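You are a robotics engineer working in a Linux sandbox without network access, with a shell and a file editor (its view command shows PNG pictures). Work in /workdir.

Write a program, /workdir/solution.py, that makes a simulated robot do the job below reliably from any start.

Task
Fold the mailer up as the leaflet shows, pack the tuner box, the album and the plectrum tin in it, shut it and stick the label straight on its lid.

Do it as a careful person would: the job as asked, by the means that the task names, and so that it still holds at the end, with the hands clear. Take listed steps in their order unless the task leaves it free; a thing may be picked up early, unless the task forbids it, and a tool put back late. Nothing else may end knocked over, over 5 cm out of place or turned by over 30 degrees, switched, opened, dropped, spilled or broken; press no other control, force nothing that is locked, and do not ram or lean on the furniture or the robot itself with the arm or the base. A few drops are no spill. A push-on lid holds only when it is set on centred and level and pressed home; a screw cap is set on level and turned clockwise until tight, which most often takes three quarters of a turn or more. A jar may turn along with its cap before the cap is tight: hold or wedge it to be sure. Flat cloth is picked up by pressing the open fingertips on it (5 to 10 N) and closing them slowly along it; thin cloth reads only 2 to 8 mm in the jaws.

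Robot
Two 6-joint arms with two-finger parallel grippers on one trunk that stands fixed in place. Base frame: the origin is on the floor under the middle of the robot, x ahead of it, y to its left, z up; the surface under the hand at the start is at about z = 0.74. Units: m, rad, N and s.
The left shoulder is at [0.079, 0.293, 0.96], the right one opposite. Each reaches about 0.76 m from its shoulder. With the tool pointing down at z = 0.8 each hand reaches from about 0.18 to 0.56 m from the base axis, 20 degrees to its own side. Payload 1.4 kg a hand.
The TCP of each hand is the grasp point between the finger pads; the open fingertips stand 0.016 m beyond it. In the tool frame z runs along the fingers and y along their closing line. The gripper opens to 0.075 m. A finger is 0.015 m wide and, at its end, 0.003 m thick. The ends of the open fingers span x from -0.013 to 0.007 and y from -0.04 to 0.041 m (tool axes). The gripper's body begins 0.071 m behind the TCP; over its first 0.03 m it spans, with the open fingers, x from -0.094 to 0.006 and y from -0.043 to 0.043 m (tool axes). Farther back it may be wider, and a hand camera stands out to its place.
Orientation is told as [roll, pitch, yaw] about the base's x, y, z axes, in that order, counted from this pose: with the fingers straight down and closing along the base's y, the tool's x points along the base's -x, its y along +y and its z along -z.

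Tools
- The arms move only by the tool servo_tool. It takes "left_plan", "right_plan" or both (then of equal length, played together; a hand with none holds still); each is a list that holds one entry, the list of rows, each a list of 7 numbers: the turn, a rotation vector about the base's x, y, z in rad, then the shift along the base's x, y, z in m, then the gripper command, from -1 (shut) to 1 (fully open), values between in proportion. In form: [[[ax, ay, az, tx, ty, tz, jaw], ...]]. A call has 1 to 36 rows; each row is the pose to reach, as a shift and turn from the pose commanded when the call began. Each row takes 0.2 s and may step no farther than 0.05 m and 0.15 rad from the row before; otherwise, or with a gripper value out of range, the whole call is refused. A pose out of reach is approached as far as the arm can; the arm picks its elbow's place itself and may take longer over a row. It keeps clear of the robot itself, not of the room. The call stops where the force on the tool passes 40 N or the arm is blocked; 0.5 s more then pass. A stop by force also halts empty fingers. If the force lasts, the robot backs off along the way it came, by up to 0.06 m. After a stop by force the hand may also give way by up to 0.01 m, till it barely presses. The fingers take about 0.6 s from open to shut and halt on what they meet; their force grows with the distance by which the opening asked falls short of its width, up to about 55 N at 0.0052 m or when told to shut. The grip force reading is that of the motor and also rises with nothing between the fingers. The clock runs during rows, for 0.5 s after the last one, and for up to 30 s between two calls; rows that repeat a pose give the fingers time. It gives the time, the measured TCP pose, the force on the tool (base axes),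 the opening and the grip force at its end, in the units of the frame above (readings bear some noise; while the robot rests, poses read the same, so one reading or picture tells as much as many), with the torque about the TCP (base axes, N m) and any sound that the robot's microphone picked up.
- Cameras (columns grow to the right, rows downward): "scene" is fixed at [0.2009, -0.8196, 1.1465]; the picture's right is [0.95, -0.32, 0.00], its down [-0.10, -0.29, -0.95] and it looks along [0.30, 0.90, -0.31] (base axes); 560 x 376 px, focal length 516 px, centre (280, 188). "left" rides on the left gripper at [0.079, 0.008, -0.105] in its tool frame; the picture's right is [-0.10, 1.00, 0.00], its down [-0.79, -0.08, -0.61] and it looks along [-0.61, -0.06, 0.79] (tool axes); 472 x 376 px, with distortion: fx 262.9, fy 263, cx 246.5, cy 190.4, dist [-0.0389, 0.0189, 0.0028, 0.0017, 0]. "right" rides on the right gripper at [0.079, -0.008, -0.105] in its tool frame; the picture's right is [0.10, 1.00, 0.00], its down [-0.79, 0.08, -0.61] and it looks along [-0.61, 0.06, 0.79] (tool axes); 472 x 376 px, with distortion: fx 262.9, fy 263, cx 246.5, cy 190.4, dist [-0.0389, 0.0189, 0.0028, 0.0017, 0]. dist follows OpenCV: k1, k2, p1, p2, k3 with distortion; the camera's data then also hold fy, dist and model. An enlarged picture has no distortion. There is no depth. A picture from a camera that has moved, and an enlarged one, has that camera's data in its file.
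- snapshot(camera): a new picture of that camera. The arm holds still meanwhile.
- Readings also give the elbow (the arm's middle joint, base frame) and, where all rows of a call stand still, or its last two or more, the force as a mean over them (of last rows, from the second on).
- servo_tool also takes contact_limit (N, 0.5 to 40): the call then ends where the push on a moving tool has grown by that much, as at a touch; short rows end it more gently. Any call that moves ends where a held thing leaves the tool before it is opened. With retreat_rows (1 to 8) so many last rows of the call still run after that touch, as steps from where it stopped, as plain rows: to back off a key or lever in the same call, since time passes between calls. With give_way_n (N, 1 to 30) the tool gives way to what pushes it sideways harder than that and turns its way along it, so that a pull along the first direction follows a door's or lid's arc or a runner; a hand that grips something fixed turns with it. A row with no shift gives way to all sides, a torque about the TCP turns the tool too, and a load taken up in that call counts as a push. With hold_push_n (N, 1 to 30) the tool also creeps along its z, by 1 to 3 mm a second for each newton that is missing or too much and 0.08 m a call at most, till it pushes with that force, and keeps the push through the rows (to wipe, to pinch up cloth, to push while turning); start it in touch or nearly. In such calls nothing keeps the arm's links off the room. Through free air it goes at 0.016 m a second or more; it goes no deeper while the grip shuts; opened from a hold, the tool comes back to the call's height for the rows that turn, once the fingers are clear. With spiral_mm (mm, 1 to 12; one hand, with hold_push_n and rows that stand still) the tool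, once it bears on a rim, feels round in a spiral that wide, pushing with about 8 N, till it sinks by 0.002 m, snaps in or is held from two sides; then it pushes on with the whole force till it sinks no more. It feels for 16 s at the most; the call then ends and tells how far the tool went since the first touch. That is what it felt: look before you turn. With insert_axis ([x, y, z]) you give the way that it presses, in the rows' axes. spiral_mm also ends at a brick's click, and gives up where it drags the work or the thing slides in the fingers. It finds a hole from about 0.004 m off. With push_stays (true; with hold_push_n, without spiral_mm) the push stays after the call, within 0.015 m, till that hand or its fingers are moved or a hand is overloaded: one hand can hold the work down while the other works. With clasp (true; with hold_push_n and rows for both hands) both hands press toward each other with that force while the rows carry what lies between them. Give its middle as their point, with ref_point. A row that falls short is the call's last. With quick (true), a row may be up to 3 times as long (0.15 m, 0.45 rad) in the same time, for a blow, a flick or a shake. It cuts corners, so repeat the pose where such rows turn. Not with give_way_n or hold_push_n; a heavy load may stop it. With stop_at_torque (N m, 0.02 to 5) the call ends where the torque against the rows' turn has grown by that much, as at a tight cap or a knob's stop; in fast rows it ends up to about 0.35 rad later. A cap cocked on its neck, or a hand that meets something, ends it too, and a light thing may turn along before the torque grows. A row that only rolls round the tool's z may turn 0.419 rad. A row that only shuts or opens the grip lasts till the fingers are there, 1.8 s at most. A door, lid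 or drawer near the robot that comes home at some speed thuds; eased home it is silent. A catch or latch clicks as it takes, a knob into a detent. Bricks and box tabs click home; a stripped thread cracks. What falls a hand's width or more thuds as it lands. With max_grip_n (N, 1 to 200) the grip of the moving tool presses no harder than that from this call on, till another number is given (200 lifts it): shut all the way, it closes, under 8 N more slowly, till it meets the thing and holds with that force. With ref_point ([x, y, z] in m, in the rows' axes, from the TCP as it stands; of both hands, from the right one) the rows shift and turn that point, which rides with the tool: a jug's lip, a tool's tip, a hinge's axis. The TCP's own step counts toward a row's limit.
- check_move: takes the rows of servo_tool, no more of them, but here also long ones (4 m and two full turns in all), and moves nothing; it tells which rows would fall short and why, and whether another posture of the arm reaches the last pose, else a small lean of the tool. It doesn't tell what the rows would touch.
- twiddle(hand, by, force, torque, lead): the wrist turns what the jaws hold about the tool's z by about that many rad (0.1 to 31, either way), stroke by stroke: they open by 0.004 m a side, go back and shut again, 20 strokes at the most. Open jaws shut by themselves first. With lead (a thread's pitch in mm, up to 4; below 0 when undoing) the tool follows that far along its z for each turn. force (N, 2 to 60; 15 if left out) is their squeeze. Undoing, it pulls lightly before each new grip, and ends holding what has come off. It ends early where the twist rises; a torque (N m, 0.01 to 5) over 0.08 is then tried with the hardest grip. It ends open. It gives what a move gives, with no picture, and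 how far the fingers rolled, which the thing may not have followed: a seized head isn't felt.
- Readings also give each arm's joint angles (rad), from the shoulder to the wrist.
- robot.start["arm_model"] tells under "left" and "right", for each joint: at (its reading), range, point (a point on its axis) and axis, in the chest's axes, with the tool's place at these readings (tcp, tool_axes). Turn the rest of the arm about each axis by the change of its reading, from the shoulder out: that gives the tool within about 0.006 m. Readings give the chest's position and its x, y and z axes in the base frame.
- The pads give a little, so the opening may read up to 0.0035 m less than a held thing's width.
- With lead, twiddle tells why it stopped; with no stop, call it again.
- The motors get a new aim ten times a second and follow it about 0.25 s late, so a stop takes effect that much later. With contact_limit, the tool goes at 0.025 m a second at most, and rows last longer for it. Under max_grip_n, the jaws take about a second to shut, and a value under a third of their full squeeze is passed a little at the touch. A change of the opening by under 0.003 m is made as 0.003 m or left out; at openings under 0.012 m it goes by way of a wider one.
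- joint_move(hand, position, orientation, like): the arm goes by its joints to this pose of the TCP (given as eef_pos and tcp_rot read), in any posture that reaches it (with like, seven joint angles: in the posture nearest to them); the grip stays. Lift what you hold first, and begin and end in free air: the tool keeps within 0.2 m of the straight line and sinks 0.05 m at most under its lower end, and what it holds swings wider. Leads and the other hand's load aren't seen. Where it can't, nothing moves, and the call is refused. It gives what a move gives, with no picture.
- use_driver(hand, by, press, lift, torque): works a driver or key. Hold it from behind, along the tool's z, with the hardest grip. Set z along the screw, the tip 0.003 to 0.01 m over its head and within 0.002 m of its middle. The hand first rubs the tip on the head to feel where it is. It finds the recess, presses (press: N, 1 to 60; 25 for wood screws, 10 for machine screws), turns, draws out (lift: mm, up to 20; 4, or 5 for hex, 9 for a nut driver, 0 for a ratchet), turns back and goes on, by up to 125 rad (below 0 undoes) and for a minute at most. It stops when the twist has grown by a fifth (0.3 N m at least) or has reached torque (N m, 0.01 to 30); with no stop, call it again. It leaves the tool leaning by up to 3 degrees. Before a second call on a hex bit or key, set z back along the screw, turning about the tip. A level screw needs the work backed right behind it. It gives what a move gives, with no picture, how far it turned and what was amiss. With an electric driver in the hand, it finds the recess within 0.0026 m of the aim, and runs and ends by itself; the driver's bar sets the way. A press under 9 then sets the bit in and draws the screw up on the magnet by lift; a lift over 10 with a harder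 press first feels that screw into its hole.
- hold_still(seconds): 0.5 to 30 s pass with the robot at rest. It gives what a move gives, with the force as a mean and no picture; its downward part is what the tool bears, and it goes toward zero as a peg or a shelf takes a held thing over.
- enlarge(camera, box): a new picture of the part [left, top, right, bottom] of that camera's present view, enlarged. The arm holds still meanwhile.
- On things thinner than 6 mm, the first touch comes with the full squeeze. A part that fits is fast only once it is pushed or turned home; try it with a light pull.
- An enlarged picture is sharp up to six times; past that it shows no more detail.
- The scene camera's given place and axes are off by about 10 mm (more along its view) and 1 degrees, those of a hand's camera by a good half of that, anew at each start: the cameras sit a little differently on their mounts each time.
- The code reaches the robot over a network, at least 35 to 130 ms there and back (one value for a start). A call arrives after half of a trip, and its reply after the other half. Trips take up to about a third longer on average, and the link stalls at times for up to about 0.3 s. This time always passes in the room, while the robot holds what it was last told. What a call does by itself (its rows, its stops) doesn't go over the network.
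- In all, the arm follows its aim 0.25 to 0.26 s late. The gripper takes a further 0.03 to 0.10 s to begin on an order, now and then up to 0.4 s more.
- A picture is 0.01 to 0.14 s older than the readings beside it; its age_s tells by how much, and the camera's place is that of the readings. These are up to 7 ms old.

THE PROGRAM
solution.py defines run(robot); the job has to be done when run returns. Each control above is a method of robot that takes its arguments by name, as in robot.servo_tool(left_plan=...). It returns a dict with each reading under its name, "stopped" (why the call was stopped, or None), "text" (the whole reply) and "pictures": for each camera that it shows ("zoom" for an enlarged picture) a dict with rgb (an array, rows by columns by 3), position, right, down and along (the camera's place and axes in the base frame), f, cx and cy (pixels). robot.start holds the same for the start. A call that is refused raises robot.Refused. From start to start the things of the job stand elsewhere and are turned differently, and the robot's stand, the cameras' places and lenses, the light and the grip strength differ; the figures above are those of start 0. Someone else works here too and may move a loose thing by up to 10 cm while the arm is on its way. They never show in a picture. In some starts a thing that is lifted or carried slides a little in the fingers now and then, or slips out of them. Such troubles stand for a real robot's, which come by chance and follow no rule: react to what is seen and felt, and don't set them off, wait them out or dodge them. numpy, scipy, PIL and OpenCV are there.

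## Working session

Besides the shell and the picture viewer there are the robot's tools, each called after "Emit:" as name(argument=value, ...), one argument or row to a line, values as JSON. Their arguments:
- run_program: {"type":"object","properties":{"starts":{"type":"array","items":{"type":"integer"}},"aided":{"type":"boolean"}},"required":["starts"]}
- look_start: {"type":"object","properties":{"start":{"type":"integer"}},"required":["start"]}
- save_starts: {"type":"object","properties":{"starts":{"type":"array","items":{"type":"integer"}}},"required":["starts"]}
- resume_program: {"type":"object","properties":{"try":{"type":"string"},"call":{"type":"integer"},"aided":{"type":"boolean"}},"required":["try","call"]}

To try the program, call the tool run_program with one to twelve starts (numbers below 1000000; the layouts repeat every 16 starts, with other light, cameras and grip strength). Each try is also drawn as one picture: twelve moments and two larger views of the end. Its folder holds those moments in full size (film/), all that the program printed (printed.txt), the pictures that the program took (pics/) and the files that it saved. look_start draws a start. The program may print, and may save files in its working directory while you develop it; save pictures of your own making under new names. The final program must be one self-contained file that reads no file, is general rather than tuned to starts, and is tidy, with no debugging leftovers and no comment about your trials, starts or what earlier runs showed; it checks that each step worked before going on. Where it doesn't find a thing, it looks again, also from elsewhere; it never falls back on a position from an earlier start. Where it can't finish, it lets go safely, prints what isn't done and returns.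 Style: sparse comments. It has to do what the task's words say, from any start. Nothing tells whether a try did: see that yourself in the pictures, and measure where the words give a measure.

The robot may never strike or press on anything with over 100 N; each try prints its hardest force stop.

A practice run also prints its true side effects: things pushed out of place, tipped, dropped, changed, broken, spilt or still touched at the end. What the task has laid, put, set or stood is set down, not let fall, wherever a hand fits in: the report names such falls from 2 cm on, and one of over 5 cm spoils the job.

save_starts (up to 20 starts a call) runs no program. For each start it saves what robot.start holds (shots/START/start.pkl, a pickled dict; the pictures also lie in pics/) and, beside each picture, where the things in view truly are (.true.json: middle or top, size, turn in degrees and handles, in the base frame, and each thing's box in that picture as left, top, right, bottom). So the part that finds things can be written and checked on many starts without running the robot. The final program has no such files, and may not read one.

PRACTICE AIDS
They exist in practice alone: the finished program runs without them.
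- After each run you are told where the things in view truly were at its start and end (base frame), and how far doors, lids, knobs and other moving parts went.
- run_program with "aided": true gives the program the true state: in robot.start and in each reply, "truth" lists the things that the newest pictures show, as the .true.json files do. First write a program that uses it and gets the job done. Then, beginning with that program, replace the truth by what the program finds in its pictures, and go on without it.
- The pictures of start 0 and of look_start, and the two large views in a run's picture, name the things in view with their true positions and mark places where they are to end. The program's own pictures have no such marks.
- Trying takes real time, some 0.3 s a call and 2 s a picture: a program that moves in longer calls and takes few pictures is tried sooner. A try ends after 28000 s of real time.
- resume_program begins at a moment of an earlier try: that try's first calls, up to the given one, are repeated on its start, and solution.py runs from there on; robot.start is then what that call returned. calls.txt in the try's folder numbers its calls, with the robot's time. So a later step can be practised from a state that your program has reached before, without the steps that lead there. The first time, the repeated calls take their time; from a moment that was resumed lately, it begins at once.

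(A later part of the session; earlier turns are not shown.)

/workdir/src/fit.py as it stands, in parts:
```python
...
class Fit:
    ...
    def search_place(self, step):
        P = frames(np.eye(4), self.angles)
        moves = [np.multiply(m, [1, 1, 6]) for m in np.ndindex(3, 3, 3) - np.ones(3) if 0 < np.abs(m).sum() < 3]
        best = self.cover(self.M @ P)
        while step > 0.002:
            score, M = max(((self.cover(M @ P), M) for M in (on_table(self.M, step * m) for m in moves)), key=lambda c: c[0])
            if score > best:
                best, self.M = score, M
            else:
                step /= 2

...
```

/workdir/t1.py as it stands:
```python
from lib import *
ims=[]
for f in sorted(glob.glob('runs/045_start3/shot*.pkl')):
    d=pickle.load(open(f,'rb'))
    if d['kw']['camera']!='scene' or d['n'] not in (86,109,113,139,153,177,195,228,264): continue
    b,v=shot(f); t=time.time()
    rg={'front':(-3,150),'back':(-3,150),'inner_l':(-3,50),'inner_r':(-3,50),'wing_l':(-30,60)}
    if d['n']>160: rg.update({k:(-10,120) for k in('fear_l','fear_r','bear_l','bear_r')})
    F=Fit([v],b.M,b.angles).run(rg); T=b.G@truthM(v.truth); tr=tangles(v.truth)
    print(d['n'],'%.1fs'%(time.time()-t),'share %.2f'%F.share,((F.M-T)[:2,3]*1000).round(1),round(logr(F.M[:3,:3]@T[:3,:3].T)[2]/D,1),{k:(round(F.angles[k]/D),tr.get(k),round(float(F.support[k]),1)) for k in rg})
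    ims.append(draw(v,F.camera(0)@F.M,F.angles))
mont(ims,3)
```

```bash
cd /workdir && cat src/folds.py src/job.py src/dev.py exp/e31.py lib.py lay.py
```

```text
NAME = {1: "l", -1: "r"}


def radians(**angles):
    return {n: a * D for n, a in angles.items()}


class Folds(Hands):
    """How the hands go about each fold."""

    def prise_plan(self, arm, panel, edge, out, roll=44, lean=(0.1, 0), other=None):
        o, choices = self.way(*out), []
        pivot = app(self.frame(panel), [*edge, 0]) - 0.0705 * o
        pivot[2] = TABLE + THICK
        other = self.occupied(self.other(arm)) if other is None else other
        for s in (-1, 1):
            def aim(a, up=0.0):
                leans = [(Y * s, o * np.cos(a * D) + Z * np.sin(a * D), 30), (Z, self.way(*lean, -1), 3)]
                return Aim(pivot + up * Z, [0, -s * 0.0375, 0], leans, 0.075, -(0 if up else HOLD) * Z, self.things(), other, touch=not up)
            choices.append([aim(-2.3, 0.03), aim(-2.3), aim(roll / 2), aim(roll)])
        return Plan(arm, choices, smooth=4)

    def take_edge(self, plan):
        """Stands one finger beyond a flat flap's crease and squeezes the other on its edge."""
        arm, far, offset = plan.arm, plan.aims[0].on, 0.0
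        inward = unit(plan.poses[1][:3, :3] @ far * [1, 1, 0])
        for _ in range(4):
            self.land(arm, shift(self.approach(plan)[1], offset * inward))
            arm.lever = 0.4 * far
            self.move({arm: [Way(push=-HOLD * Z), Way(push=2.5 * inward - HOLD * Z)]}); mshow(self, arm, 'down')
            self.move({arm: Way(opening=0.0)}, hold=3, max_grip_n=10); mshow(self, arm, 'shut')
            if arm.width > 0.063:
                arm.rest()
                return
            offset += 0.003 if arm.width > 0.052 else -0.003
            self.leave_edge(arm)
        raise Failed("a flap's edge was not caught")

    def roll_edge(self, plan):
        """Rolls the hand about the standing finger, which lifts the edge."""
        arm, poses = plan.arm, plan.poses
        on = unit(plan.aims[0].on) * arm.width / 2
        pivot, arm.lever = app(arm.goal, on), 1.2 * on
        turns = [blend(poses[k], poses[k + 1], t)[:3, :3] for k in (1, 2) for t in (0.5, 1)]
        return [Way(pose(R, pivot - R @ on)) for R in turns]

    def leave_edge(self, arm):
        self.move({arm: Way(opening=0.075, push=NO_PUSH)}, max_grip_n=200)
        arm.lever = np.zeros(3)
        arm.rest()
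        self.move({arm: Way(shift(arm.goal, 0.03 * Z))})

    def prise(self, arm, panel, edge, out, roll=44):
        """Gives a flat flap a first bend, so that a finger fits under it."""
        plan = self.prise_plan(arm, panel, edge, out, roll)
        for _ in range(3):
            self.take_edge(plan)
            self.move({arm: self.roll_edge(plan)}, hold=3); mshow(self, arm, 'roll')
            held = arm.width > 0.052
            self.leave_edge(arm)
            if held:
                self.angles[panel] = 17 * D
                return
        raise Failed("a flap could not be lifted")

    def hook(self, panel, edge, out, s, opening, keys, lean=(0.1, 0), other=NOTHING):
        """Aims for a finger that takes a raised flap by its edge and swings it up; shut fingers use their outside.

        A key is (hinge angles, how far the tip is past the edge, force along the flap, force across it, undercut)."""
        o, lean, aims = self.way(*out), self.way(*lean, -1), []
        for angles, depth, along, across, undercut in keys:
            T = self.frame(panel, **angles)
            by_tip = (o * np.cos(undercut * D) - Z * np.sin(undercut * D)) @ T[:3, :3] @ [*out, 0] < 0
            at, up = app(T, [*(np.array(edge) - depth * by_tip * np.array(out)), 0]), depth * (not by_tip)
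            on = [0, s * (opening / 2 if opening else -0.003 - 0.19 * up), -up]
            tilt = (undercut + (0 if opening else 11)) * D
            leans = [(Y * s, o * np.cos(tilt) - Z * np.sin(tilt), ramp(T[2, 2], [0.3, 0.9], [8, 20])), (Z, lean, 4)]
            if not aims:
                aims = [Aim(at + 0.009 * o + up * Z, on, leans, opening, things=self.things(), other=other, touch=not up) for up in (0.035, 0)]
            aims.append(Aim(at, on, leans, opening, T[:3, :3] @ [*(-along * np.array(out)), across], self.things([panel], **angles), other))
        return aims

    def pinch(self, panel, place, along, s, angles, opening=0.0, back=0.0, push=NO_PUSH, on=0, skip=(), firm=25, other=NOTHING, dip=0.0):
        """The aim for fingers astride a flap, pointing along it or dipping under it."""
        T = self.frame(panel, **angles)
        z = T[:3, :3] @ unit([*along, 0])
        z, normal = z * np.cos(dip) - T[:3, 2] * np.sin(dip), T[:3, 2] * np.cos(dip) + z * np.sin(dip)
        at = app(T, [*place, MID * (1 - abs(on)) - 0.02 * np.sin(dip)]) - back * z
        return Aim(at, [0, -on * s * opening / 2, 0], [(Y * s, normal, 25), (Z, z, firm)], opening, push, self.things([panel, *skip], **angles), other)

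    def front_plan(self, arm):
        """Hooks the front wall up, takes it between the fingers and bends it over."""
        choices, v = [], 0.05 * arm.side
        now = self.angles["front"] / D
        for s in (-1, 1):
            keys = [(radians(front=a), ramp(a, [now, 32], [0.0625 * np.sin(now * D) + 0.001, 0.011]), ramp(a, [25, 60], [6.5, 1]), ramp(a, [now, 20], [0.5, 4.5]), 16)
                    for a in (now, 12, 20, 32, 46, 60, 74)]
            aims = self.hook("front", (-0.129, v), (-1, 0), s, 0.04, keys)
            grasp = ("front", (-0.1, v), (1, -0.62 * arm.side), -s)
            aims.append(self.pinch(*grasp, radians(front=78), 0.04, push=self.way(1, 0, 0.15) * 4, on=1))
            aims.append(self.pinch(*grasp, radians(front=78)))
            aims += [self.pinch(*grasp, radians(front=a), push=-8 * Z) for a in (92, 110, 125, 139, 152)]
            choices.append(aims)
        return Plan(arm, choices, smooth=5)

    def front_ear_plan(self, arm, first=NOTHING, last=NOTHING):
        k, ear = arm.side, "fear_" + NAME[arm.side]
        grasp = (ear, (-0.099, k * 0.146), (1, 0), -k)
        now, front = self.angles[ear] / D, min(self.angles["front"] / D, 88)
        aims = [self.pinch(*grasp, {}, 0.035, back) for back in (0.05, 0.0)]
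        aims += [self.pinch(*grasp, radians(**{ear: a}, front=front), other=first) for a in (now, 20, 45, 70, 92, 112, 132, 152)]
        aims.append(self.pinch(*grasp, radians(**{ear: 92}, front=front), 0.02, 0.05))
        return Plan(arm, [aims], smooth=1)

    def slip_under(self, under, length):
        """The aims that bring a fingertip down on the table and along it to where `under` has it."""
        under.at[2] = TABLE
        back = -length * unit(under.leans[1][1] * [1, 1, 0])
        return [Aim(under.at + back + up * Z, under.on, under.leans, under.opening, things=self.things(), touch=not up) for up in (0.035, 0)] + [under]

    def side_grip(self, panel, k, s, angles, place, slant, opening, force=(0, 0), dip=0, on=0):
        """The aim for fingers astride a flap of the back wall or lid; force is (along the back wall, across it)."""
        push = self.frame("back", **angles)[:3, :3] @ [-force[0], 0, force[1]]
        along = (np.sin(slant * D), -k * np.cos(slant * D))
        return self.pinch(panel, (place[0], k * place[1]), along, s, angles, opening, push=push, on=on, firm=6 if opening else 20, dip=dip * D)

    def back_plan(self, arm):
        """Slides a finger under a lid wing, swings lid and back wall up, takes the wing and bends them over."""
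        k, wing, choices = arm.side, "wing_" + NAME[arm.side], []
        for s in (-1, 1):
            def aim(a, place, slant, dip=0, opening=0.024, force=(0, 2.5), bent=8, on=1):
                return self.side_grip(wing, k, s, radians(back=a, lid=min(a, 2), **{wing: bent}), place, slant, opening, force, dip, on)
            aims = self.slip_under(aim(0, (0.187, 0.107), 30, 36, 0.05, (0, 0), 0), 0.06)
            aims += [aim(*key) for key in ((14, (0.187, 0.106), 30, 28, 0.045), (23, (0.185, 0.105), 28, 18, 0.035), (35, (0.182, 0.105), 20, 10, 0.03),
                                           (48, (0.18, 0.106), 5, 3), (65, (0.178, 0.109), -18), (85, (0.176, 0.113), -32), (105, (0.176, 0.116), -32))]
            aims += [aim(105, (0.176, 0.118), -32, 0, 0.0, (4, 2.2), bent, 0) for bent in (5, -24)]
            aims += [aim(a, (0.176, 0.118), -32, 0, 0.0, (ramp(a, [105, 145], [7, 3]), 2.2), ramp(a, [125, 150], [-2, -12]), 0) for a in (105, 120, 132, 142, 149)]
            aims.append(aim(90, (0.176, 0.118), -32, 0, 0.0, (0, 0), 0, 0))
            choices.append(aims)
        return Plan(arm, choices, smooth=4)

    def back_ear_plan(self, arm, other=NOTHING):
        """Pushes a back ear round with the shut fingertips."""
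        k, ear = arm.side, "bear_" + NAME[arm.side]
        now, aims = self.angles[ear] / D, []
        for a, away, up in ((now, 0.016, 0.03), (now, 0.016, 0), (now, 0, 0), *[(a, 0, 0) for a in range(19, 160, 14) if a > now + 8]):
            angles = radians(**{ear: a})
            T = self.frame(ear, **angles)
            n, out = T[:3, 2], k * T[:3, 1]
            lean = self.way(ramp(a, [15, 120], [0, 0.55]), -k * ramp(a, [40, 140], [0.85, 0.3]), -1)
            camera = self.way(-1, -k * ramp(a, [15, 110], [0, 1.2]))
            aims.append(Aim(app(T, [0.1, k * 0.146, -0.005 - away]) + up * unit(Z + out), leans=[(Z, lean, 6), (X, unit(camera - lean * (camera @ lean)), 3)],
                            push=n * 1.2 * (not away), things=self.things(**angles), other=other, touch=not away, room=0.008 if away else 0.025))
        return Plan(arm, [aims], smooth=3)

    def upright_plan(self, arm):
        """Brings the back wall upright by a push on a lid wing."""
        k, wing, aims = arm.side, "wing_" + NAME[arm.side], []
        now = min(self.angles["back"] / D, 80)
        for a, away, out in ((now, 0.02, 0.05), (now, 0.02, 0), (now, 0, 0), ((now + 100) / 2, 0, 0), (100, 0, 0)):
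            T = self.frame(wing, back=a * D)
            aims.append(Aim(app(T, [0.2, k * (0.125 + out), -0.005 - away]), leans=[(Z, self.way(-0.1, -k, -0.8), 4), (X, self.way(-1, 0), 1)],
                            push=T[:3, 2] * 0.7 * (not away), things=self.things(back=a * D), touch=not away, room=0.012))
        return Plan(arm, [aims], smooth=3)

    def side_plan(self, arm):
        """Hooks a side wall up, rolls its inner half over and squeezes it home."""
        k, n, choices = arm.side, NAME[arm.side], []
        outer, top, inner, u = "outer_" + n, "top_" + n, "inner_" + n, -0.01
        now = (self.angles[top] + self.angles[inner]) / D

        def shape(a, b):
            bent = ramp(b, [now, 100, 180], [0, 25, 90])
            return radians(**{outer: a, top: bent, inner: b - bent})
        for s in (-1, 1):
            keys = [(shape(a, now + min(a, 16)), 0.012, ramp(a, [20, 50], [2.5, 0]), ramp(a, [0, 8], [0.5, 1.3]), ramp(a, [0, 45], [24, 12]))
                    for a in (0, 7, 18, 32, 46, 60, 75, 90)]
            aims = self.hook(inner, (u, k * 0.24), (0, k), s, 0.0, keys)
            for aim, opening in zip(aims[-3:], (0.014, 0.026, 0.038)):
                aim.opening, aim.on = opening, aim.on - Y * s * opening / 2
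            o, lean = self.way(0, k), self.way(0.2, 0, -1)
            for b, tilt, spare, force in ((42, 20, 0.015, 2), (58, 18, 0.012, 2.5), (74, 16, 0.006, 3), (90, 14, 0.002, 3.5), (105, 11, 0, 4), (120, 8, 0, 4),
                                          (135, 5, 0, 4), (150, 2, 0, 3), (165, 0, 0, 2), (180, 0, -0.01, 2)):
                at = app(self.frame(inner, **shape(90, b)), [u, k * 0.221, 0])
                opening = max(((self.spot(0, k * 0.1095) - at) @ o + spare) / np.cos(tilt * D), 0)
                leans = [(Y * s, o * np.cos(tilt * D) - Z * np.sin(tilt * D), 25), (Z, lean, 4)]
                aims.append(Aim(at, [0, -s * (max(opening, 0.01) / 2 + ramp(b, [74, 105], [0.003, 0])), 0], leans, opening, -force * Z,
                                self.things([outer, top, inner, "fear_" + n, "bear_" + n], **shape(90, b))))
            choices.append(aims)
        return Plan(arm, choices, smooth=5)


class Job(Folds):
    def open_off(self, arm, opening=0.03, back=0.06):
        self.move({arm: Way(opening=opening, push=NO_PUSH)}, hold=2)
        self.move({arm: Way(shift(arm.goal, -back * arm.goal[:3, 2]))})

    def let_up(self, hold):
        self.lift_off(hold.arm, hold.poses[0])

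    def slide(self, arms, goal):
        """Slides the mailer over the table with the hands that pinch it."""
        self.move({a: Way(goal @ inv(self.M) @ a.goal, speed=0.012) for a in arms})
        self.M = goal

    def raise_front(self):
        L, R = self.left, self.right
        for _ in range(3):
            self.prise(R, "front", (-0.129, -0.06), (-1, 0), 22)
            self.look()
            if self.angles["front"] > 3.5 * D:
                break
        plan = self.front_plan(R); log(np.round(plan.costs))
        hold = self.plan_hold(L, [(0.03, 0.02), (0.03, 0.05)], self.things(front=90 * D), plan.swept(slice(0, 11)), self.way(-1, 0) * 5)
        poses = self.approach(plan)
        self.hold(hold)
        self.land(R, poses[1])
        T = shift(poses[2], self.way(1, 0) * 0.002)
        T[2, 3] = R.at[2, 3] - 0.002
        self.move({R: Way(T, speed=0.004)})
        self.follow(plan, range(2, 11), 0.006)
        self.move({R: Way()}, hold=3); mshow(self, R, 'grasp')
        self.let_up(hold)
        self.park(L)
        self.follow(plan, range(11, 16), 0.005); self.look('over')
        self.robot.hold_still(seconds=20)
        self.follow(plan, (14, 13, 12, 11))
        self.move({R: Way(opening=0.03, push=NO_PUSH)}, hold=2)
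        self.look('front')
        self.move({R: Way(opening=0.0)}, hold=3)

    def raise_back(self):
        L, R = self.left, self.right
        self.slide([R], self.station); self.look('slid')
        plan = self.back_plan(L); log(np.round(plan.costs))
        swing = np.vstack([self.things(back=a * D) for a in (10, 45, 70, 90, 104)])
        hold = self.plan_hold(R, [(-0.01, -0.02), (-0.02, -0.04), (-0.02, -0.06)], swing, plan.swept(slice(0, 12)), self.way(1, 0) * 2); log(hold.cost, hold.choice)
        poses = self.approach(plan)
        self.land(L, poses[1])
        down = R.goal
        self.move({R: Way(turn(self.way(1, 0), down[:3, 3], 1.5 * D) @ turn(self.way(0, 1), self.spot(0.316, 0), 7 * D) @ down, speed=0.01)})
        T = poses[2].copy()
        T[2, 3] = L.at[2, 3] - 0.001
        self.move({L: Way(T, speed=0.005)}); zoom(self, (0.08, 0.05, 0.03), 0.5)
        self.move({R: Way(down, speed=0.01)})
        self.open_off(R, 0.02)
        self.hold(hold)
        before = self.M
        self.look('under'); save(self, 'under')
        plan.poses = [self.M @ inv(before) @ T for T in plan.poses]
        self.follow(plan, range(3, 10)); self.look('swung')
        self.follow(plan, [10])
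        self.move({L: Way()}, hold=3)
        self.follow(plan, (11, 12)); mshow(self, L, 'wing')
        self.let_up(hold)
        self.park(R)
        self.follow(plan, range(13, 17)); self.look('over')
        self.robot.hold_still(seconds=20)
        self.follow(plan, (15, 14, 13, 12, 17), 0.01, False)
        self.open_off(L, 0.035, 0.07)
        self.park(L)
        self.look('back')

    def fold_front_ears(self):
        arms = self.left, self.right
        plans = {a: self.front_ear_plan(a) for a in arms}; log(*[np.round(p.costs) for p in plans.values()])
        for a in arms:
            self.approach(plans[a])
            self.follow(plans[a], [1])
        self.move({a: Way(plans[a].poses[2], 0.0) for a in arms}, hold=3)
        for a in arms:
            self.follow(plans[a], range(3, 10))
            self.robot.hold_still(seconds=4); tshow(self)
            self.follow(plans[a], (8, 7, 6))
        self.look()
        self.slide(arms, self.station)
        self.move({a: Way(opening=0.02) for a in arms}, hold=2)
        self.move({a: Way(shift(a.goal, -0.05 * a.goal[:3, 2])) for a in arms})
        self.park(*arms)
        self.look('fears')

    def hold_beside(self, plan):
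        k = plan.arm.side
        hold = self.plan_hold(self.other(plan.arm), [(0.0, -k * 0.03), (0.0, -k * 0.05), (0.01, -k * 0.065)], self.things(), plan.swept(), self.way(0, k))
        log(np.round(plan.costs), hold.cost, hold.choice)
        self.approach(plan)
        self.hold(hold)
        return hold

    def fold_back_ear(self, arm):
        plan = self.back_ear_plan(arm)
        hold, n = self.hold_beside(plan), len(plan.Q)
        self.follow(plan, range(1, n))
        self.robot.hold_still(seconds=4); tshow(self)
        self.follow(plan, range(n - 2, n - 8, -1), loaded=False)
        self.move({arm: Way(shift(arm.goal, -0.06 * arm.goal[:3, 2]))})
        self.look('ear')
        plan = self.upright_plan(arm); log(np.round(plan.costs))
        self.travel(arm, plan.Q[0])
        self.follow(plan, range(1, 5)); tshow(self)
        self.follow(plan, (3, 1, 0), 0.015, False)
        self.let_up(hold)
        self.park(hold.arm, arm)
        self.look('upright')

    def fold_side(self, arm):
        plan = self.side_plan(arm)
        hold = self.hold_beside(plan); save(self, 'held%d' % arm.side)
        for ks in ([1, 2, [3, 4], [5, 6], [7, 8], 9], [10, 11, 12, 13], [14, 15, 16], [17, 18, 19]):
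            steps(self, plan, ks, 'side', speed=0.005); zoom(self, (0, 0.08 * arm.side, 0.05), 0.35)
        self.open_off(arm, 0.025)
        self.let_up(hold)
        self.park(hold.arm, arm)
        self.look('side')


import pickle, base64, zlib, copy
np.set_printoptions(suppress=True,linewidth=200)
_f=[]
def log(*a):
    if not _f: _f.append(open('log.txt','w'))
    _f[0].write(' '.join(map(str,a))+'\n'); _f[0].flush()
SHORT={'front wall':'front','back wall':'back','lid':'lid','tuck flap':'tuck'}
for _s in ('left','right'):
    for _a,_b in (('outer wall','outer'),('wall top','top'),('inner wall','inner'),('front ear','fear'),('back ear','bear'),('lid wing','wing'),('wing','wing')):
        SHORT[_s+' '+_a]=_b+'_'+_s[0]
def tangles(truth):
    d={SHORT.get(t['name'][7:],t['name'][7:]):t['now'] for t in truth or [] if 'now' in t}; n={t['name']:t for t in truth or []}
    if 'back' not in d and 'lid' in d and 'mailer' in n:
        p=app(inv(truthM(truth)),n['mailer lid']['centre']); d['back']=round(np.arctan2(p[2]-MID,p[0]-0.0665)/D-d['lid']*0.507,1)
    return d
def truthM(t):
    t={x['name']:x for x in t}; m=t['mailer']
    return pose(rv(Z*(m['yaw']+90)*D),[*m['centre'][:2],0.74])
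class Tap:
    def __init__(s,robot,n=0): s.r=robot; s.n=n; s.start=robot.start; s.Refused=robot.Refused; s.truth=robot.start.get('truth'); s.b=None; s.keep=True; s.time=0
    def __getattr__(s,k):
        f=getattr(s.r,k)
        def g(**kw):
            r=f(**kw); s.n+=1
            s.truth=r.get('truth',s.truth); s.time=r.get('time_s',s.time)
            if r.get('stopped'): log('  !! call',s.n,'stopped:',str(r['stopped'])[:150])
            for l in r['text'].split('\n'):
                if any(w in l.lower() for w in('sound','heard','click','thud','out of reach')) and k!='check_move': log('  !! call',s.n,l[:200])
            if r.get('pictures') and s.keep and k in('snapshot','enlarge'):
                pickle.dump(dict(n=s.n,kw=kw,pic=next(iter(r['pictures'].values())),truth=r.get('truth'),state=state_of(s.b) if s.b else None),open('shot%04d.pkl'%s.n,'wb'))
            return r
        return g
def plain(o):
    if isinstance(o,View): return ('View',{k:(v.name if k=='arm' and v else v) for k,v in o.__dict__.items() if k not in('rgb','im','yellow','blocked')})
    if isinstance(o,dict) and any(isinstance(v,Block) for v in o.values()): return ('Blocks',{k:v.__dict__ for k,v in o.items()})
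    return o
def state_of(b):
    d={k:plain(v) for k,v in b.__dict__.items() if k not in('robot','arms','left','right','reply','sights')}
    d['reply']={k:v for k,v in b.reply.items() if k not in('pictures','truth')}
    d['arms']={h:dict(a.__dict__,chain=a.chain.__dict__) for h,a in b.arms.items()}
    d['n']=getattr(b.robot,'n',0)
    return copy.deepcopy(d)
def restore(d,robot=None,cls=None):
    cls=cls or globals().get('Job',World)
    b=cls.__new__(cls); b.__dict__.update(d); b.arms={}
    for h,x in d['arms'].items():
        a=Arm.__new__(Arm); a.lever=np.zeros(3); a.__dict__.update(x); a.chain=Chain.__new__(Chain); a.chain.__dict__.update(x['chain']); b.arms[h]=a
    b.left,b.right=b.arms['left'],b.arms['right']
    for k,v in d.items():
        if isinstance(v,tuple) and v and isinstance(v[0],str) and v[0]=='View':
            w=View.__new__(View); w.__dict__.update(v[1]); w.arm=b.arms.get(w.arm); setattr(b,k,w)
        if isinstance(v,tuple) and v and isinstance(v[0],str) and v[0]=='Blocks': setattr(b,k,{n:Block(**x) for n,x in v[1].items()})
    for n in PANELS: b.angles.setdefault(n,0.0)
    if robot is not None: b.robot=Tap(robot,d['n']); b.robot.b=b
    return b
def begin(robot):
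    if 'STATE' in globals(): return restore(pickle.loads(zlib.decompress(base64.b64decode(STATE))),robot)
    t=Tap(robot); t.b=globals().get('Job',World)(t); return t.b
def save(b,name):
    pickle.dump(state_of(b),open(name+'.state','wb')); log('== saved',name,'call',b.robot.n,'t',b.robot.time)
def tshow(b,tag=''):
    t=b.robot.truth or []
    log('   ',b.robot.n,tag,changed(b),*[(x['centre'],x['yaw'],x['tilt']) for x in t if x['name']=='mailer'])
_last={}
def changed(b):
    t=tangles(b.robot.truth); d={k:v for k,v in t.items() if abs(v-_last.get(k,0))>0.9}; _last.update(d); return d
def mshow(b,a,tag=''):
    M=b.M; f=lambda T:(app(inv(M),T[:3,3])*1000).round(1)
    log(b.robot.n,tag,a.name[0],'goal',f(a.goal),'at',f(a.at),'rot',(M[:3,:3].T@logr(a.at[:3,:3]@a.goal[:3,:3].T)/D).round(1),'F',(M[:3,:3].T@a.force).round(1),'w',a.width,changed(b))
def zoom(b,P,w=0.2,tag=''):
    v=b.scene_zoom([app(b.M,P)],w/3); tshow(b,tag); return v

def gauge(b,truth=None):
    """ties truth to the robot's frame"""
    b.G=b.M@inv(truthM(truth or b.robot.truth)); cheat(b,b.robot.start.get('truth') or []); cheat(b)
def cheat(b,truth=None):
    truth=b.robot.truth if truth is None else truth
    for t in truth:
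        T=b.G@pose(rv(Z*t.get('yaw',0)*D),[*t.get('centre',[0,0])[:2],TABLE])
        if t['name']=='mailer': b.M=b.G@truthM(truth)
        if t['name'] in('tuner box','album','plectrum tin'): b.items[t['name']]=Block(T,t['size'])
        if t['name']=='label' and not len(b.fixed):
            if (T[0,1]<0): T=T@pose(rv(Z*np.pi),[0,0,0])
            b.fixed=np.vstack([Block(T@pose(np.eye(3),[0,0.026,0]),[0.12,0.118,0.075]).points(),Block(T@pose(np.eye(3),[0,0,0.073]),[0.076,0.114,0.002]).points()]); b.label=T
    b.angles.update({k:v*D for k,v in tangles(truth).items()})
def peek(b,P=(0.02,0,0.07),w=0.75,tag=''):
    zoom(b,P,w,tag); cheat(b)

_send=Body.send; _t=[]
def _traced(b,rows,**o):
    r=_send(b,rows,**o)
    if not _t: _t.append(open('trace.txt','w'))
    if b.M is not None:
        f=lambda T:(app(inv(b.M),T[:3,3])*1000).round(1); g=lambda v:(b.M[:3,:3].T@v).round(1)
        for h in rows:
            a=b.arms[h]; print(b.robot.n,h[0],'goal',f(a.goal),'at',f(a.at),'cmd',f(a.cmd),'push',g(a.push),'F',g(a.force),'w',a.width,'q',(a.q/D).round(1),{k:v for k,v in tangles(b.robot.truth).items() if abs(v)>0.7},file=_t[0],flush=True)
    return r
Body.send=_traced

def steps(b,p,keys,tag,**o):
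    for k in keys:
        ok=b.follow(p,k if isinstance(k,(list,range)) else [k],**o); mshow(b,p.arm,(tag,k))
        if not ok: raise Failed(tag)

def _look(b,tag=''):
    peek(b,tag=tag)
if not hasattr(Job,'look'): Job.look=_look
def run(robot):
    b=begin(robot); L,R=b.left,b.right
    b.station=pose(rv(Z*-6*D),[0.365,0.012,TABLE])
    for a in (L,R):
        b.prise(a,'inner_'+NAME[a.side],(0.0,a.side*0.24),(0,a.side)); b.park(a)
    b.raise_front(); save(b,'front')
    b.raise_back(); save(b,'back')
    b.fold_front_ears(); save(b,'fears')
    for a in (L,R): b.fold_back_ear(a)
    save(b,'bears')
    for a in (L,R): b.fold_side(a); save(b,'side%d'%a.side)
import pickle,glob,os,sys,json,time
for _n in open('/workdir/srcs').read().split(): exec(open('/workdir/'+_n).read())
np.set_printoptions(suppress=True,linewidth=200,precision=2)
def log(*a): print(*a)
def draw(view,C,angles,sc=1):
    im=cv2.resize(view.rgb[:,:,::-1],None,fx=sc,fy=sc,interpolation=cv2.INTER_CUBIC)
    n,at,px,nm=visible_edges(view,frames(C,angles))
    for p in px: cv2.circle(im,tuple(np.round((p+0.5)*sc-0.5).astype(int).tolist()),1,(255,0,0),-1)
    return im
def mont(ims,cols,out='/workdir/pics/m.png'):
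    H=max(i.shape[0] for i in ims);W=max(i.shape[1] for i in ims)
    M=np.zeros((H*((len(ims)+cols-1)//cols),W*cols,3),np.uint8)
    for k,i in enumerate(ims): M[k//cols*H:k//cols*H+i.shape[0],k%cols*W:k%cols*W+i.shape[1]]=i
    cv2.imwrite(out,M)
def sketch(items,M,views=('top','side','front'),S=900,W=400,H=380,label=''):
    """items: list of ('arm',arm,q,width) / ('box',M,angles) / ('pts',P)"""
    out=[]
    for vw in views:
        A={'top':np.array([[0,-1,0],[-1,0,0]]),'side':np.array([[1,0,0],[0,0,-1]]),'front':np.array([[0,-1,0],[0,0,-1]])}[vw]
        c={'top':[0.04,0,0],'side':[0.03,0,0.16],'front':[0,0,0.16]}[vw]
        im=np.full((H,W,3),255,np.uint8)
        px=lambda P:np.round(((app(inv(M),P)-c)@A.T*S+[W/2,H/2])*16).astype(np.int32)
        for it in items:
            if it[0]=='box':
                for n,T in panel_poses(it[2]).items():
                    o=PANELS[n][3]; cv2.polylines(im,[px(app(it[1]@T,np.c_[o,0*o[:,0]+MID]))],True,(0,140,200),1,cv2.LINE_AA,4)
            elif it[0]=='pts':
                for p in px(it[1]): cv2.circle(im,tuple((p//16).tolist()),0,(90,90,90),-1)
            else:
                h,l=it[1].solids(it[2],it[3])
                for s in h+l[2:]: cv2.polylines(im,[cv2.convexHull(px(s))],True,(200,0,0) if it[1].side>0 else (0,130,0),1,cv2.LINE_AA,4)
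        cv2.putText(im,label,(3,14),0,0.45,(0,0,0)); cv2.rectangle(im,(0,0),(W-1,H-1),(150,150,150)); out.append(im)
    return out
def offline(start=3):
    class Rb: pass
    r=Rb(); r.start=pickle.load(open(f'/workdir/shots/{start}/start.pkl','rb'))
    return globals().get('Job',World)(r)
def pshow(p,M):
    for a,T,c,q in zip(p.aims,p.poses,p.costs,p.Q):
        R=M[:3,:3].T@T[:3,:3]
        print('  at',(app(inv(M),a.at)*1000).round(0),'z',R[:,2],'x',R[:,0],'cost %.1f'%c,'q',(q/D).round(0))
def shot(path):
    d=pickle.load(open(path,'rb')); b=restore(d['state']); cam=d['kw']['camera']
    class Rb:
        def snapshot(s,**k): return {'pictures':{0:d['pic']}}
        enlarge=snapshot
    b.robot=Rb(); v=b.picture(cam); v.truth=d['truth']; return b,v
from lib import *
def layout(s):
    T={}
    for f in glob.glob(f'/workdir/shots/{s}/pics/*.true.json'):
        for t in json.load(open(f))['things']: T[t['name']]=t
    return T
def setup(s,b=None):
    b=b or offline(s); T=layout(s); b.G=np.eye(4); cheat(b,list(T.values())); return b
if __name__=='__main__':
    ims=[]
    for s in range(16):
        b=setup(s); im=np.full((270,400,3),255,np.uint8)
        px=lambda P:np.round((np.c_[-P[:,1],-P[:,0]]*380+[200,320])*16).astype(np.int32)
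        for n,T in panel_poses({}).items():
            o=PANELS[n][3]; cv2.polylines(im,[px(app(b.M@T,np.c_[o,0*o[:,0]]))],True,(0,140,200),1,cv2.LINE_AA,4)
        for n,it in b.items.items(): cv2.polylines(im,[cv2.convexHull(px(it.corners()))],True,(0,130,0),1,cv2.LINE_AA,4)
        if len(b.fixed):
            for p in px(b.fixed): cv2.circle(im,tuple((p//16).tolist()),0,(90,90,90),-1)
            cv2.polylines(im,[cv2.convexHull(px(Block(b.label,[0.076,0.114,0.001]).corners()))],True,(0,0,255),1,cv2.LINE_AA,4)
        cv2.line(im,(0,320-57),(400,320-57),(0,0,0)); cv2.line(im,(200,250),(200,270),(0,0,0))
        cv2.putText(im,str(s),(3,14),0,0.45,(0,0,0)); cv2.rectangle(im,(0,0),(399,269),(150,150,150)); ims.append(im)
    mont(ims,4)
```

```bash
cd /workdir && sed -i 's/for m in np.ndindex(3, 3, 3) - np.ones(3) if/for m in np.array(list(np.ndindex(3, 3, 3))) - 1 if/' src/fit.py && python3 t1.py
```

```text
86 0.6s share 0.69 [-0.7  3.5] 0.8 {'front': (13, 8.3, 0.0), 'back': (0, 0.0, 0.2), 'inner_l': (6, 5.7, 0.9), 'inner_r': (30, 33.6, 0.8), 'wing_l': (-1, None, 0.9)}
109 0.5s share 0.85 [ 2.6 -0.5] 0.5 {'front': (46, 142.7, 0.9), 'back': (0, 0.0, 0.0), 'inner_l': (3, None, 0.9), 'inner_r': (32, 34.1, 0.8), 'wing_l': (-2, None, 0.9)}
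113 0.5s share 0.77 [ 1.7 -0.8] 0.9 {'front': (89, 87.4, 0.5), 'back': (0, -0.0, 0.2), 'inner_l': (5, 5.8, 0.9), 'inner_r': (40, 34.1, 0.8), 'wing_l': (-2, None, 0.9)}
139 0.5s share 0.77 [2.4 0.2] 0.0 {'front': (87, 87.2, 0.7), 'back': (94, 92.8, 0.3), 'inner_l': (7, None, 0.8), 'inner_r': (31, None, 0.8), 'wing_l': (16, 19.3, 0.7)}
153 0.6s share 0.81 [ 2.8 -0.2] 0.1 {'front': (87, None, 0.7), 'back': (78, None, 0.3), 'inner_l': (6, 6.3, 0.9), 'inner_r': (36, 34.9, 0.9), 'wing_l': (-6, -4.8, 0.9)}
177 1.0s share 0.80 [-0.2  0.2] 0.7 {'front': (89, None, 0.8), 'back': (68, None, 0.0), 'inner_l': (4, 6.4, 0.9), 'inner_r': (33, 34.9, 0.9), 'wing_l': (-7, -4.9, 0.9), 'fear_l': (89, 85.2, 0.0), 'fear_r': (-1, None, 0.5), 'bear_l': (-3, None, 0.9), 'bear_r': (-1, -1.0, 0.9)}
195 0.8s share 0.80 [1.4 0. ] 0.5 {'front': (87, None, 0.9), 'back': (24, 28.4, 0.8), 'inner_l': (7, 6.4, 0.9), 'inner_r': (34, None, 0.9), 'wing_l': (-6, 39.5, 0.0), 'fear_l': (95, None, 0.1), 'fear_r': (0, 86.6, 0.7), 'bear_l': (61, 58.4, 0.6), 'bear_r': (-1, -1.0, 0.0)}
228 0.9s share 0.75 [ 2.2 -2.3] 0.3 {'front': (87, None, 0.9), 'back': (25, None, 0.7), 'inner_l': (5, 6.4, 0.9), 'inner_r': (34, 35.2, 0.9), 'wing_l': (39, None, 0.9), 'fear_l': (98, 84.6, 0.1), 'fear_r': (0, 86.5, 0.5), 'bear_l': (59, 58.2, 0.8), 'bear_r': (94, None, 0.9)}
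264 0.9s share 0.77 [ 1.6 -1.1] -0.0 {'front': (86, None, 0.8), 'back': (24, None, 0.8), 'inner_l': (3, 6.5, 0.9), 'inner_r': (36, 35.2, 0.9), 'wing_l': (40, None, 0.9), 'fear_l': (95, 85.2, 0.1), 'fear_r': (1, 86.5, 0.5), 'bear_l': (59, 58.0, 0.8), 'bear_r': (94, None, 0.9)}
```

View /workdir/pics/m.png

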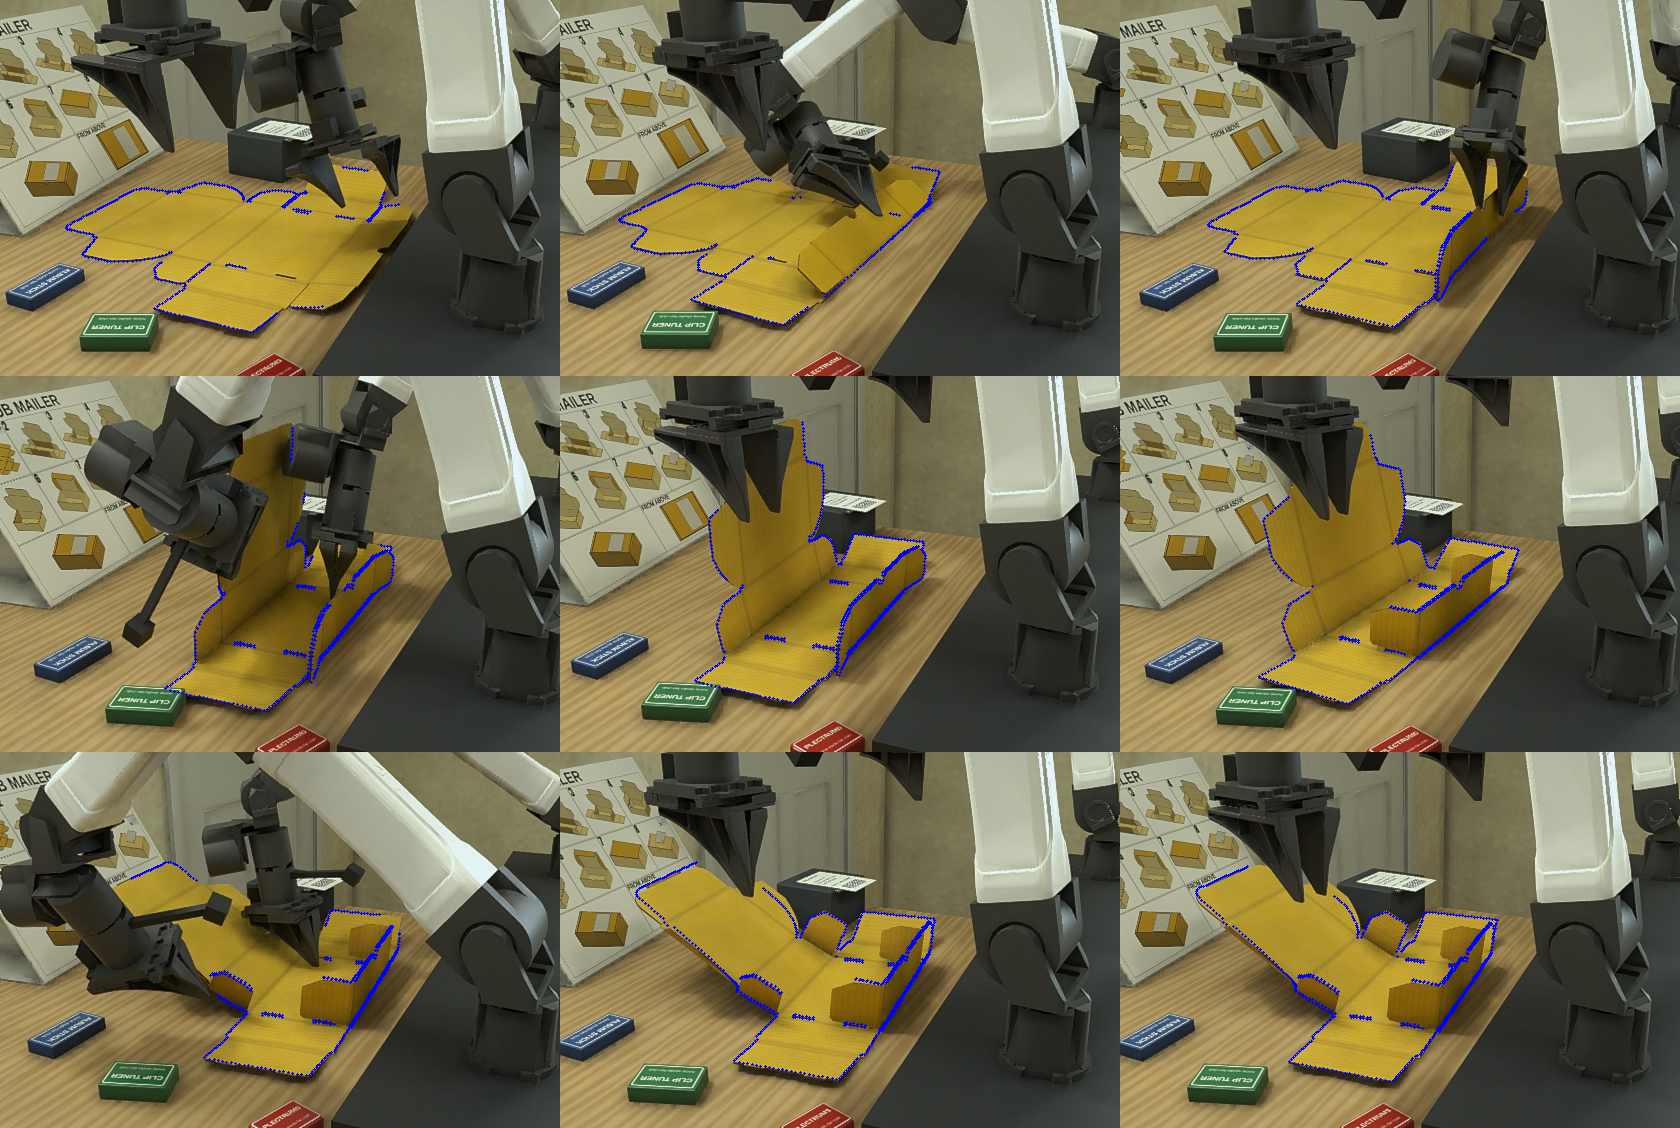

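```bash
cd /workdir && grep -n "stopped" runs/045_start3/log.txt | cut -c1-200; for n in $(grep -o "call [0-9]* stopped" runs/045_start3/log.txt | cut -d' ' -f2); do grep -E "^($((n-5))|$((n-4))|$((n-3))|$((n-2))|$((n-1))|$n|$((n+1))) " runs/045_start3/trace.txt | cut -c1-235; echo; done
```

```text
5:  !! call 43 stopped: stopped in row 10 (left hand): the force on the tool passed its limit at 40 N (the readings are from after the stop); the commanded pose is now the me
16:  !! call 66 stopped: stopped in row 2 (right hand): the force on the tool passed its limit at 40 N (the readings are from after the stop); the commanded pose is now the me
40:  !! call 125 stopped: stopped in row 4 (left hand): the force on the tool passed its limit at 40 N (the readings are from after the stop); the commanded pose is now the mea
38 l goal [ -5.1 206.5  10.6] at [ -7.1 205.5   9. ] cmd [  0.6 194.8  22.6] push [0. 0. 0.] F [ 2.6 -0.8  0.1] w 0.0749 q [ 16.1  34.5 112.7  34.6  87.8  15.6] {}
39 l goal [ -5.1 206.5  10.6] at [ -8.2 206.6  10. ] cmd [ 16.4 196.9  29.1] push [0. 0. 0.] F [-0.1  0.4 -1. ] w 0.0749 q [ 15.9  34.4 112.7  35.1  87.7  15.6] {}
40 l goal [ -5.1 206.5  -1.4] at [ -7.7 206.1  -3.4] cmd [  0.7 201.2  -9.2] push [0. 0. 0.] F [ 0.7 -0.2  1.6] w 0.0749 q [ 15.9  36.3 113.5  32.   87.5  15.7] {}
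41 l goal [ -7.7 206.1  -3.4] at [ -4.6 204.8  -2.8] cmd [  3.  203.2 -31.6] push [  0.   -2.5 -20. ] F [ 0.8  0.9 19. ] w 0.0749 q [ 16.2  36.  113.5  31.5  87.9  15.9] {}
42 l goal [ -7.7 206.1  -3.4] at [ -4.5 204.6  -2.9] cmd [  3.  203.2 -31.6] push [  0.   -2.5 -20. ] F [ 0.7  3.2 20.2] w 0.0691 q [ 16.2  36.  113.6  31.3  87.9  16. ] {}
43 l goal [ -2.9 199.6  22.2] at [ -2.9 199.6  22.2] cmd [  4.  191.   19.2] push [0. 0. 0.] F [ 0.7 -1.2  4.2] w 0.0608 q [ 36.7  41.4 105.1  45.4 125.8  34.6] {'inner_l': 6.0}
44 l goal [ -2.9 199.6  22.2] at [ -5.  202.8  22. ] cmd [  6.7 192.3  24. ] push [0. 0. 0.] F [ 0.8 -0.6  1.4] w 0.0749 q [ 36.3  41.5 105.2  45.8 125.5  34.4] {'inner_l': 6.0}

61 r goal [ -15.9 -262.9  209.5] at [ -17.1 -266.2  201.5] cmd [  -1.4 -261.3  226.5] push [0. 0. 0.] F [ 0.5 -0.2 -1.9] w 0.0749 q [ 8.   9.9 98.9 71.9 91.5 -8.2] {'inner_r': 33.0, 'inner_l': 5.5, 'top_r': -2.7}
62 r goal [-96. -60.  31.] at [-97.6 -67.   21.2] cmd [-86.8 -52.   20.7] push [0. 0. 0.] F [-0.4 -0.4  0.3] w 0.0749 q [ 57.5  31.9 114.6  36.6  95.1 -30.9] {'top_r': -2.7, 'inner_r': 33.0, 'inner_l': 5.5}
63 r goal [-96. -60.  31.] at [-95.9 -66.9  21.3] cmd [-86.  -37.2  42.5] push [0. 0. 0.] F [ 0.3 -0.4 -1.8] w 0.0749 q [ 57.4  31.9 114.6  36.4  95.2 -32. ] {'top_r': -2.7, 'inner_r': 33.0, 'inner_l': 5.5}
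64 r goal [-96. -60.  31.] at [-93.3 -58.8  31.3] cmd [-86.5 -31.   53.2] push [0. 0. 0.] F [-0.2 -0.5 -1.3] w 0.0749 q [ 57.4  30.7 113.1  37.9  94.6 -32. ] {'top_r': -2.7, 'inner_r': 33.0, 'inner_l': 5.5}
66 r goal [-96.4 -57.2   3.7] at [-96.4 -57.2   3.7] cmd [-86.6 -41.6   3.8] push [0. 0. 0.] F [0.5 0.4 1.1] w 0.0749 q [ 58.1  37.1 110.9  36.4  95.  -30.6] {'top_r': -2.7, 'inner_r': 33.2, 'inner_l': 5.5}
67 r goal [-94.9 -51.7  -3.6] at [-95.8 -56.3   2.6] cmd [-83.8 -27.2 -11.6] push [0. 0. 0.] F [-1.9 -3.3  6.8] w 0.0749 q [ 58.1  37.7 110.3  36.8  94.9 -30.7] {'top_r': -2.7, 'inner_r': 33.2, 'inner_l': 5.5}

121 l goal [155.6 148.7  28.7] at [154.6 146.1  22.8] cmd [170.6 150.5  45.2] push [0. 0. 0.] F [ 2.5  1.9 -0.3] w 0.0504 q [  1.5  51.2 100.6  -8.6  49.8  43.5] {'front': 92.4, 'fear_r': -10.7, 'outer_r': 0.8, 'top_r': -2.0, 'inner_l'
122 l goal [155.6 148.7  28.7] at [152.3 147.2  17.6] cmd [167.6 149.7  48.5] push [0. 0. 0.] F [1.3 1.5 0.6] w 0.05 q [  1.8  51.  102.  -10.1  51.2  42.6] {'front': 92.4, 'fear_r': -10.7, 'outer_r': 0.8, 'top_r': -2.0, 'inner_l': 5.9
123 l goal [155.6 148.7  28.7] at [151.7 146.5  20.6] cmd [162.2 150.7  51.8] push [0. 0. 0.] F [ 2.7  0.5 -2.1] w 0.0504 q [  2.4  49.5 102.9  -9.6  53.3  42.3] {'front': 92.4, 'fear_r': -10.7, 'outer_r': 0.8, 'top_r': -2.0, 'inner_l'
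124 l goal [155.6 148.7  28.7] at [158.8 145.1  37.4] cmd [181.8 154.   88.8] push [0. 0. 0.] F [-0.5 -0.9 -1.7] w 0.0504 q [  2.   48.6 101.4  -8.7  50.9  42. ] {'front': 92.4, 'fear_r': -10.7, 'outer_r': 0.8, 'top_r': -2.0, 'inner_r'
125 l goal [159.2 144.2  17.5] at [159.2 144.2  17.5] cmd [172.4 147.5  29.1] push [0. 0. 0.] F [0.  1.6 2.2] w 0.05 q [  1.8  52.6  99.8 -10.5  49.6  42.1] {'front': 92.4, 'fear_r': -10.7, 'outer_r': 0.8, 'top_r': -2.0, 'inner_r': 34.
126 r goal [-60.3 -46.7  77.2] at [-56.3 -47.9  80.1] cmd [-42.8 -30.   98.1] push [0. 0. 0.] F [-0.4  0.6 -2. ] w 0.0022 q [ 37.3  19.9 118.7  22.3  60.2 -40.3] {'front': 88.8, 'fear_r': -10.7, 'outer_r': 0.8, 'top_r': -2.0, 'lid': 0.
```

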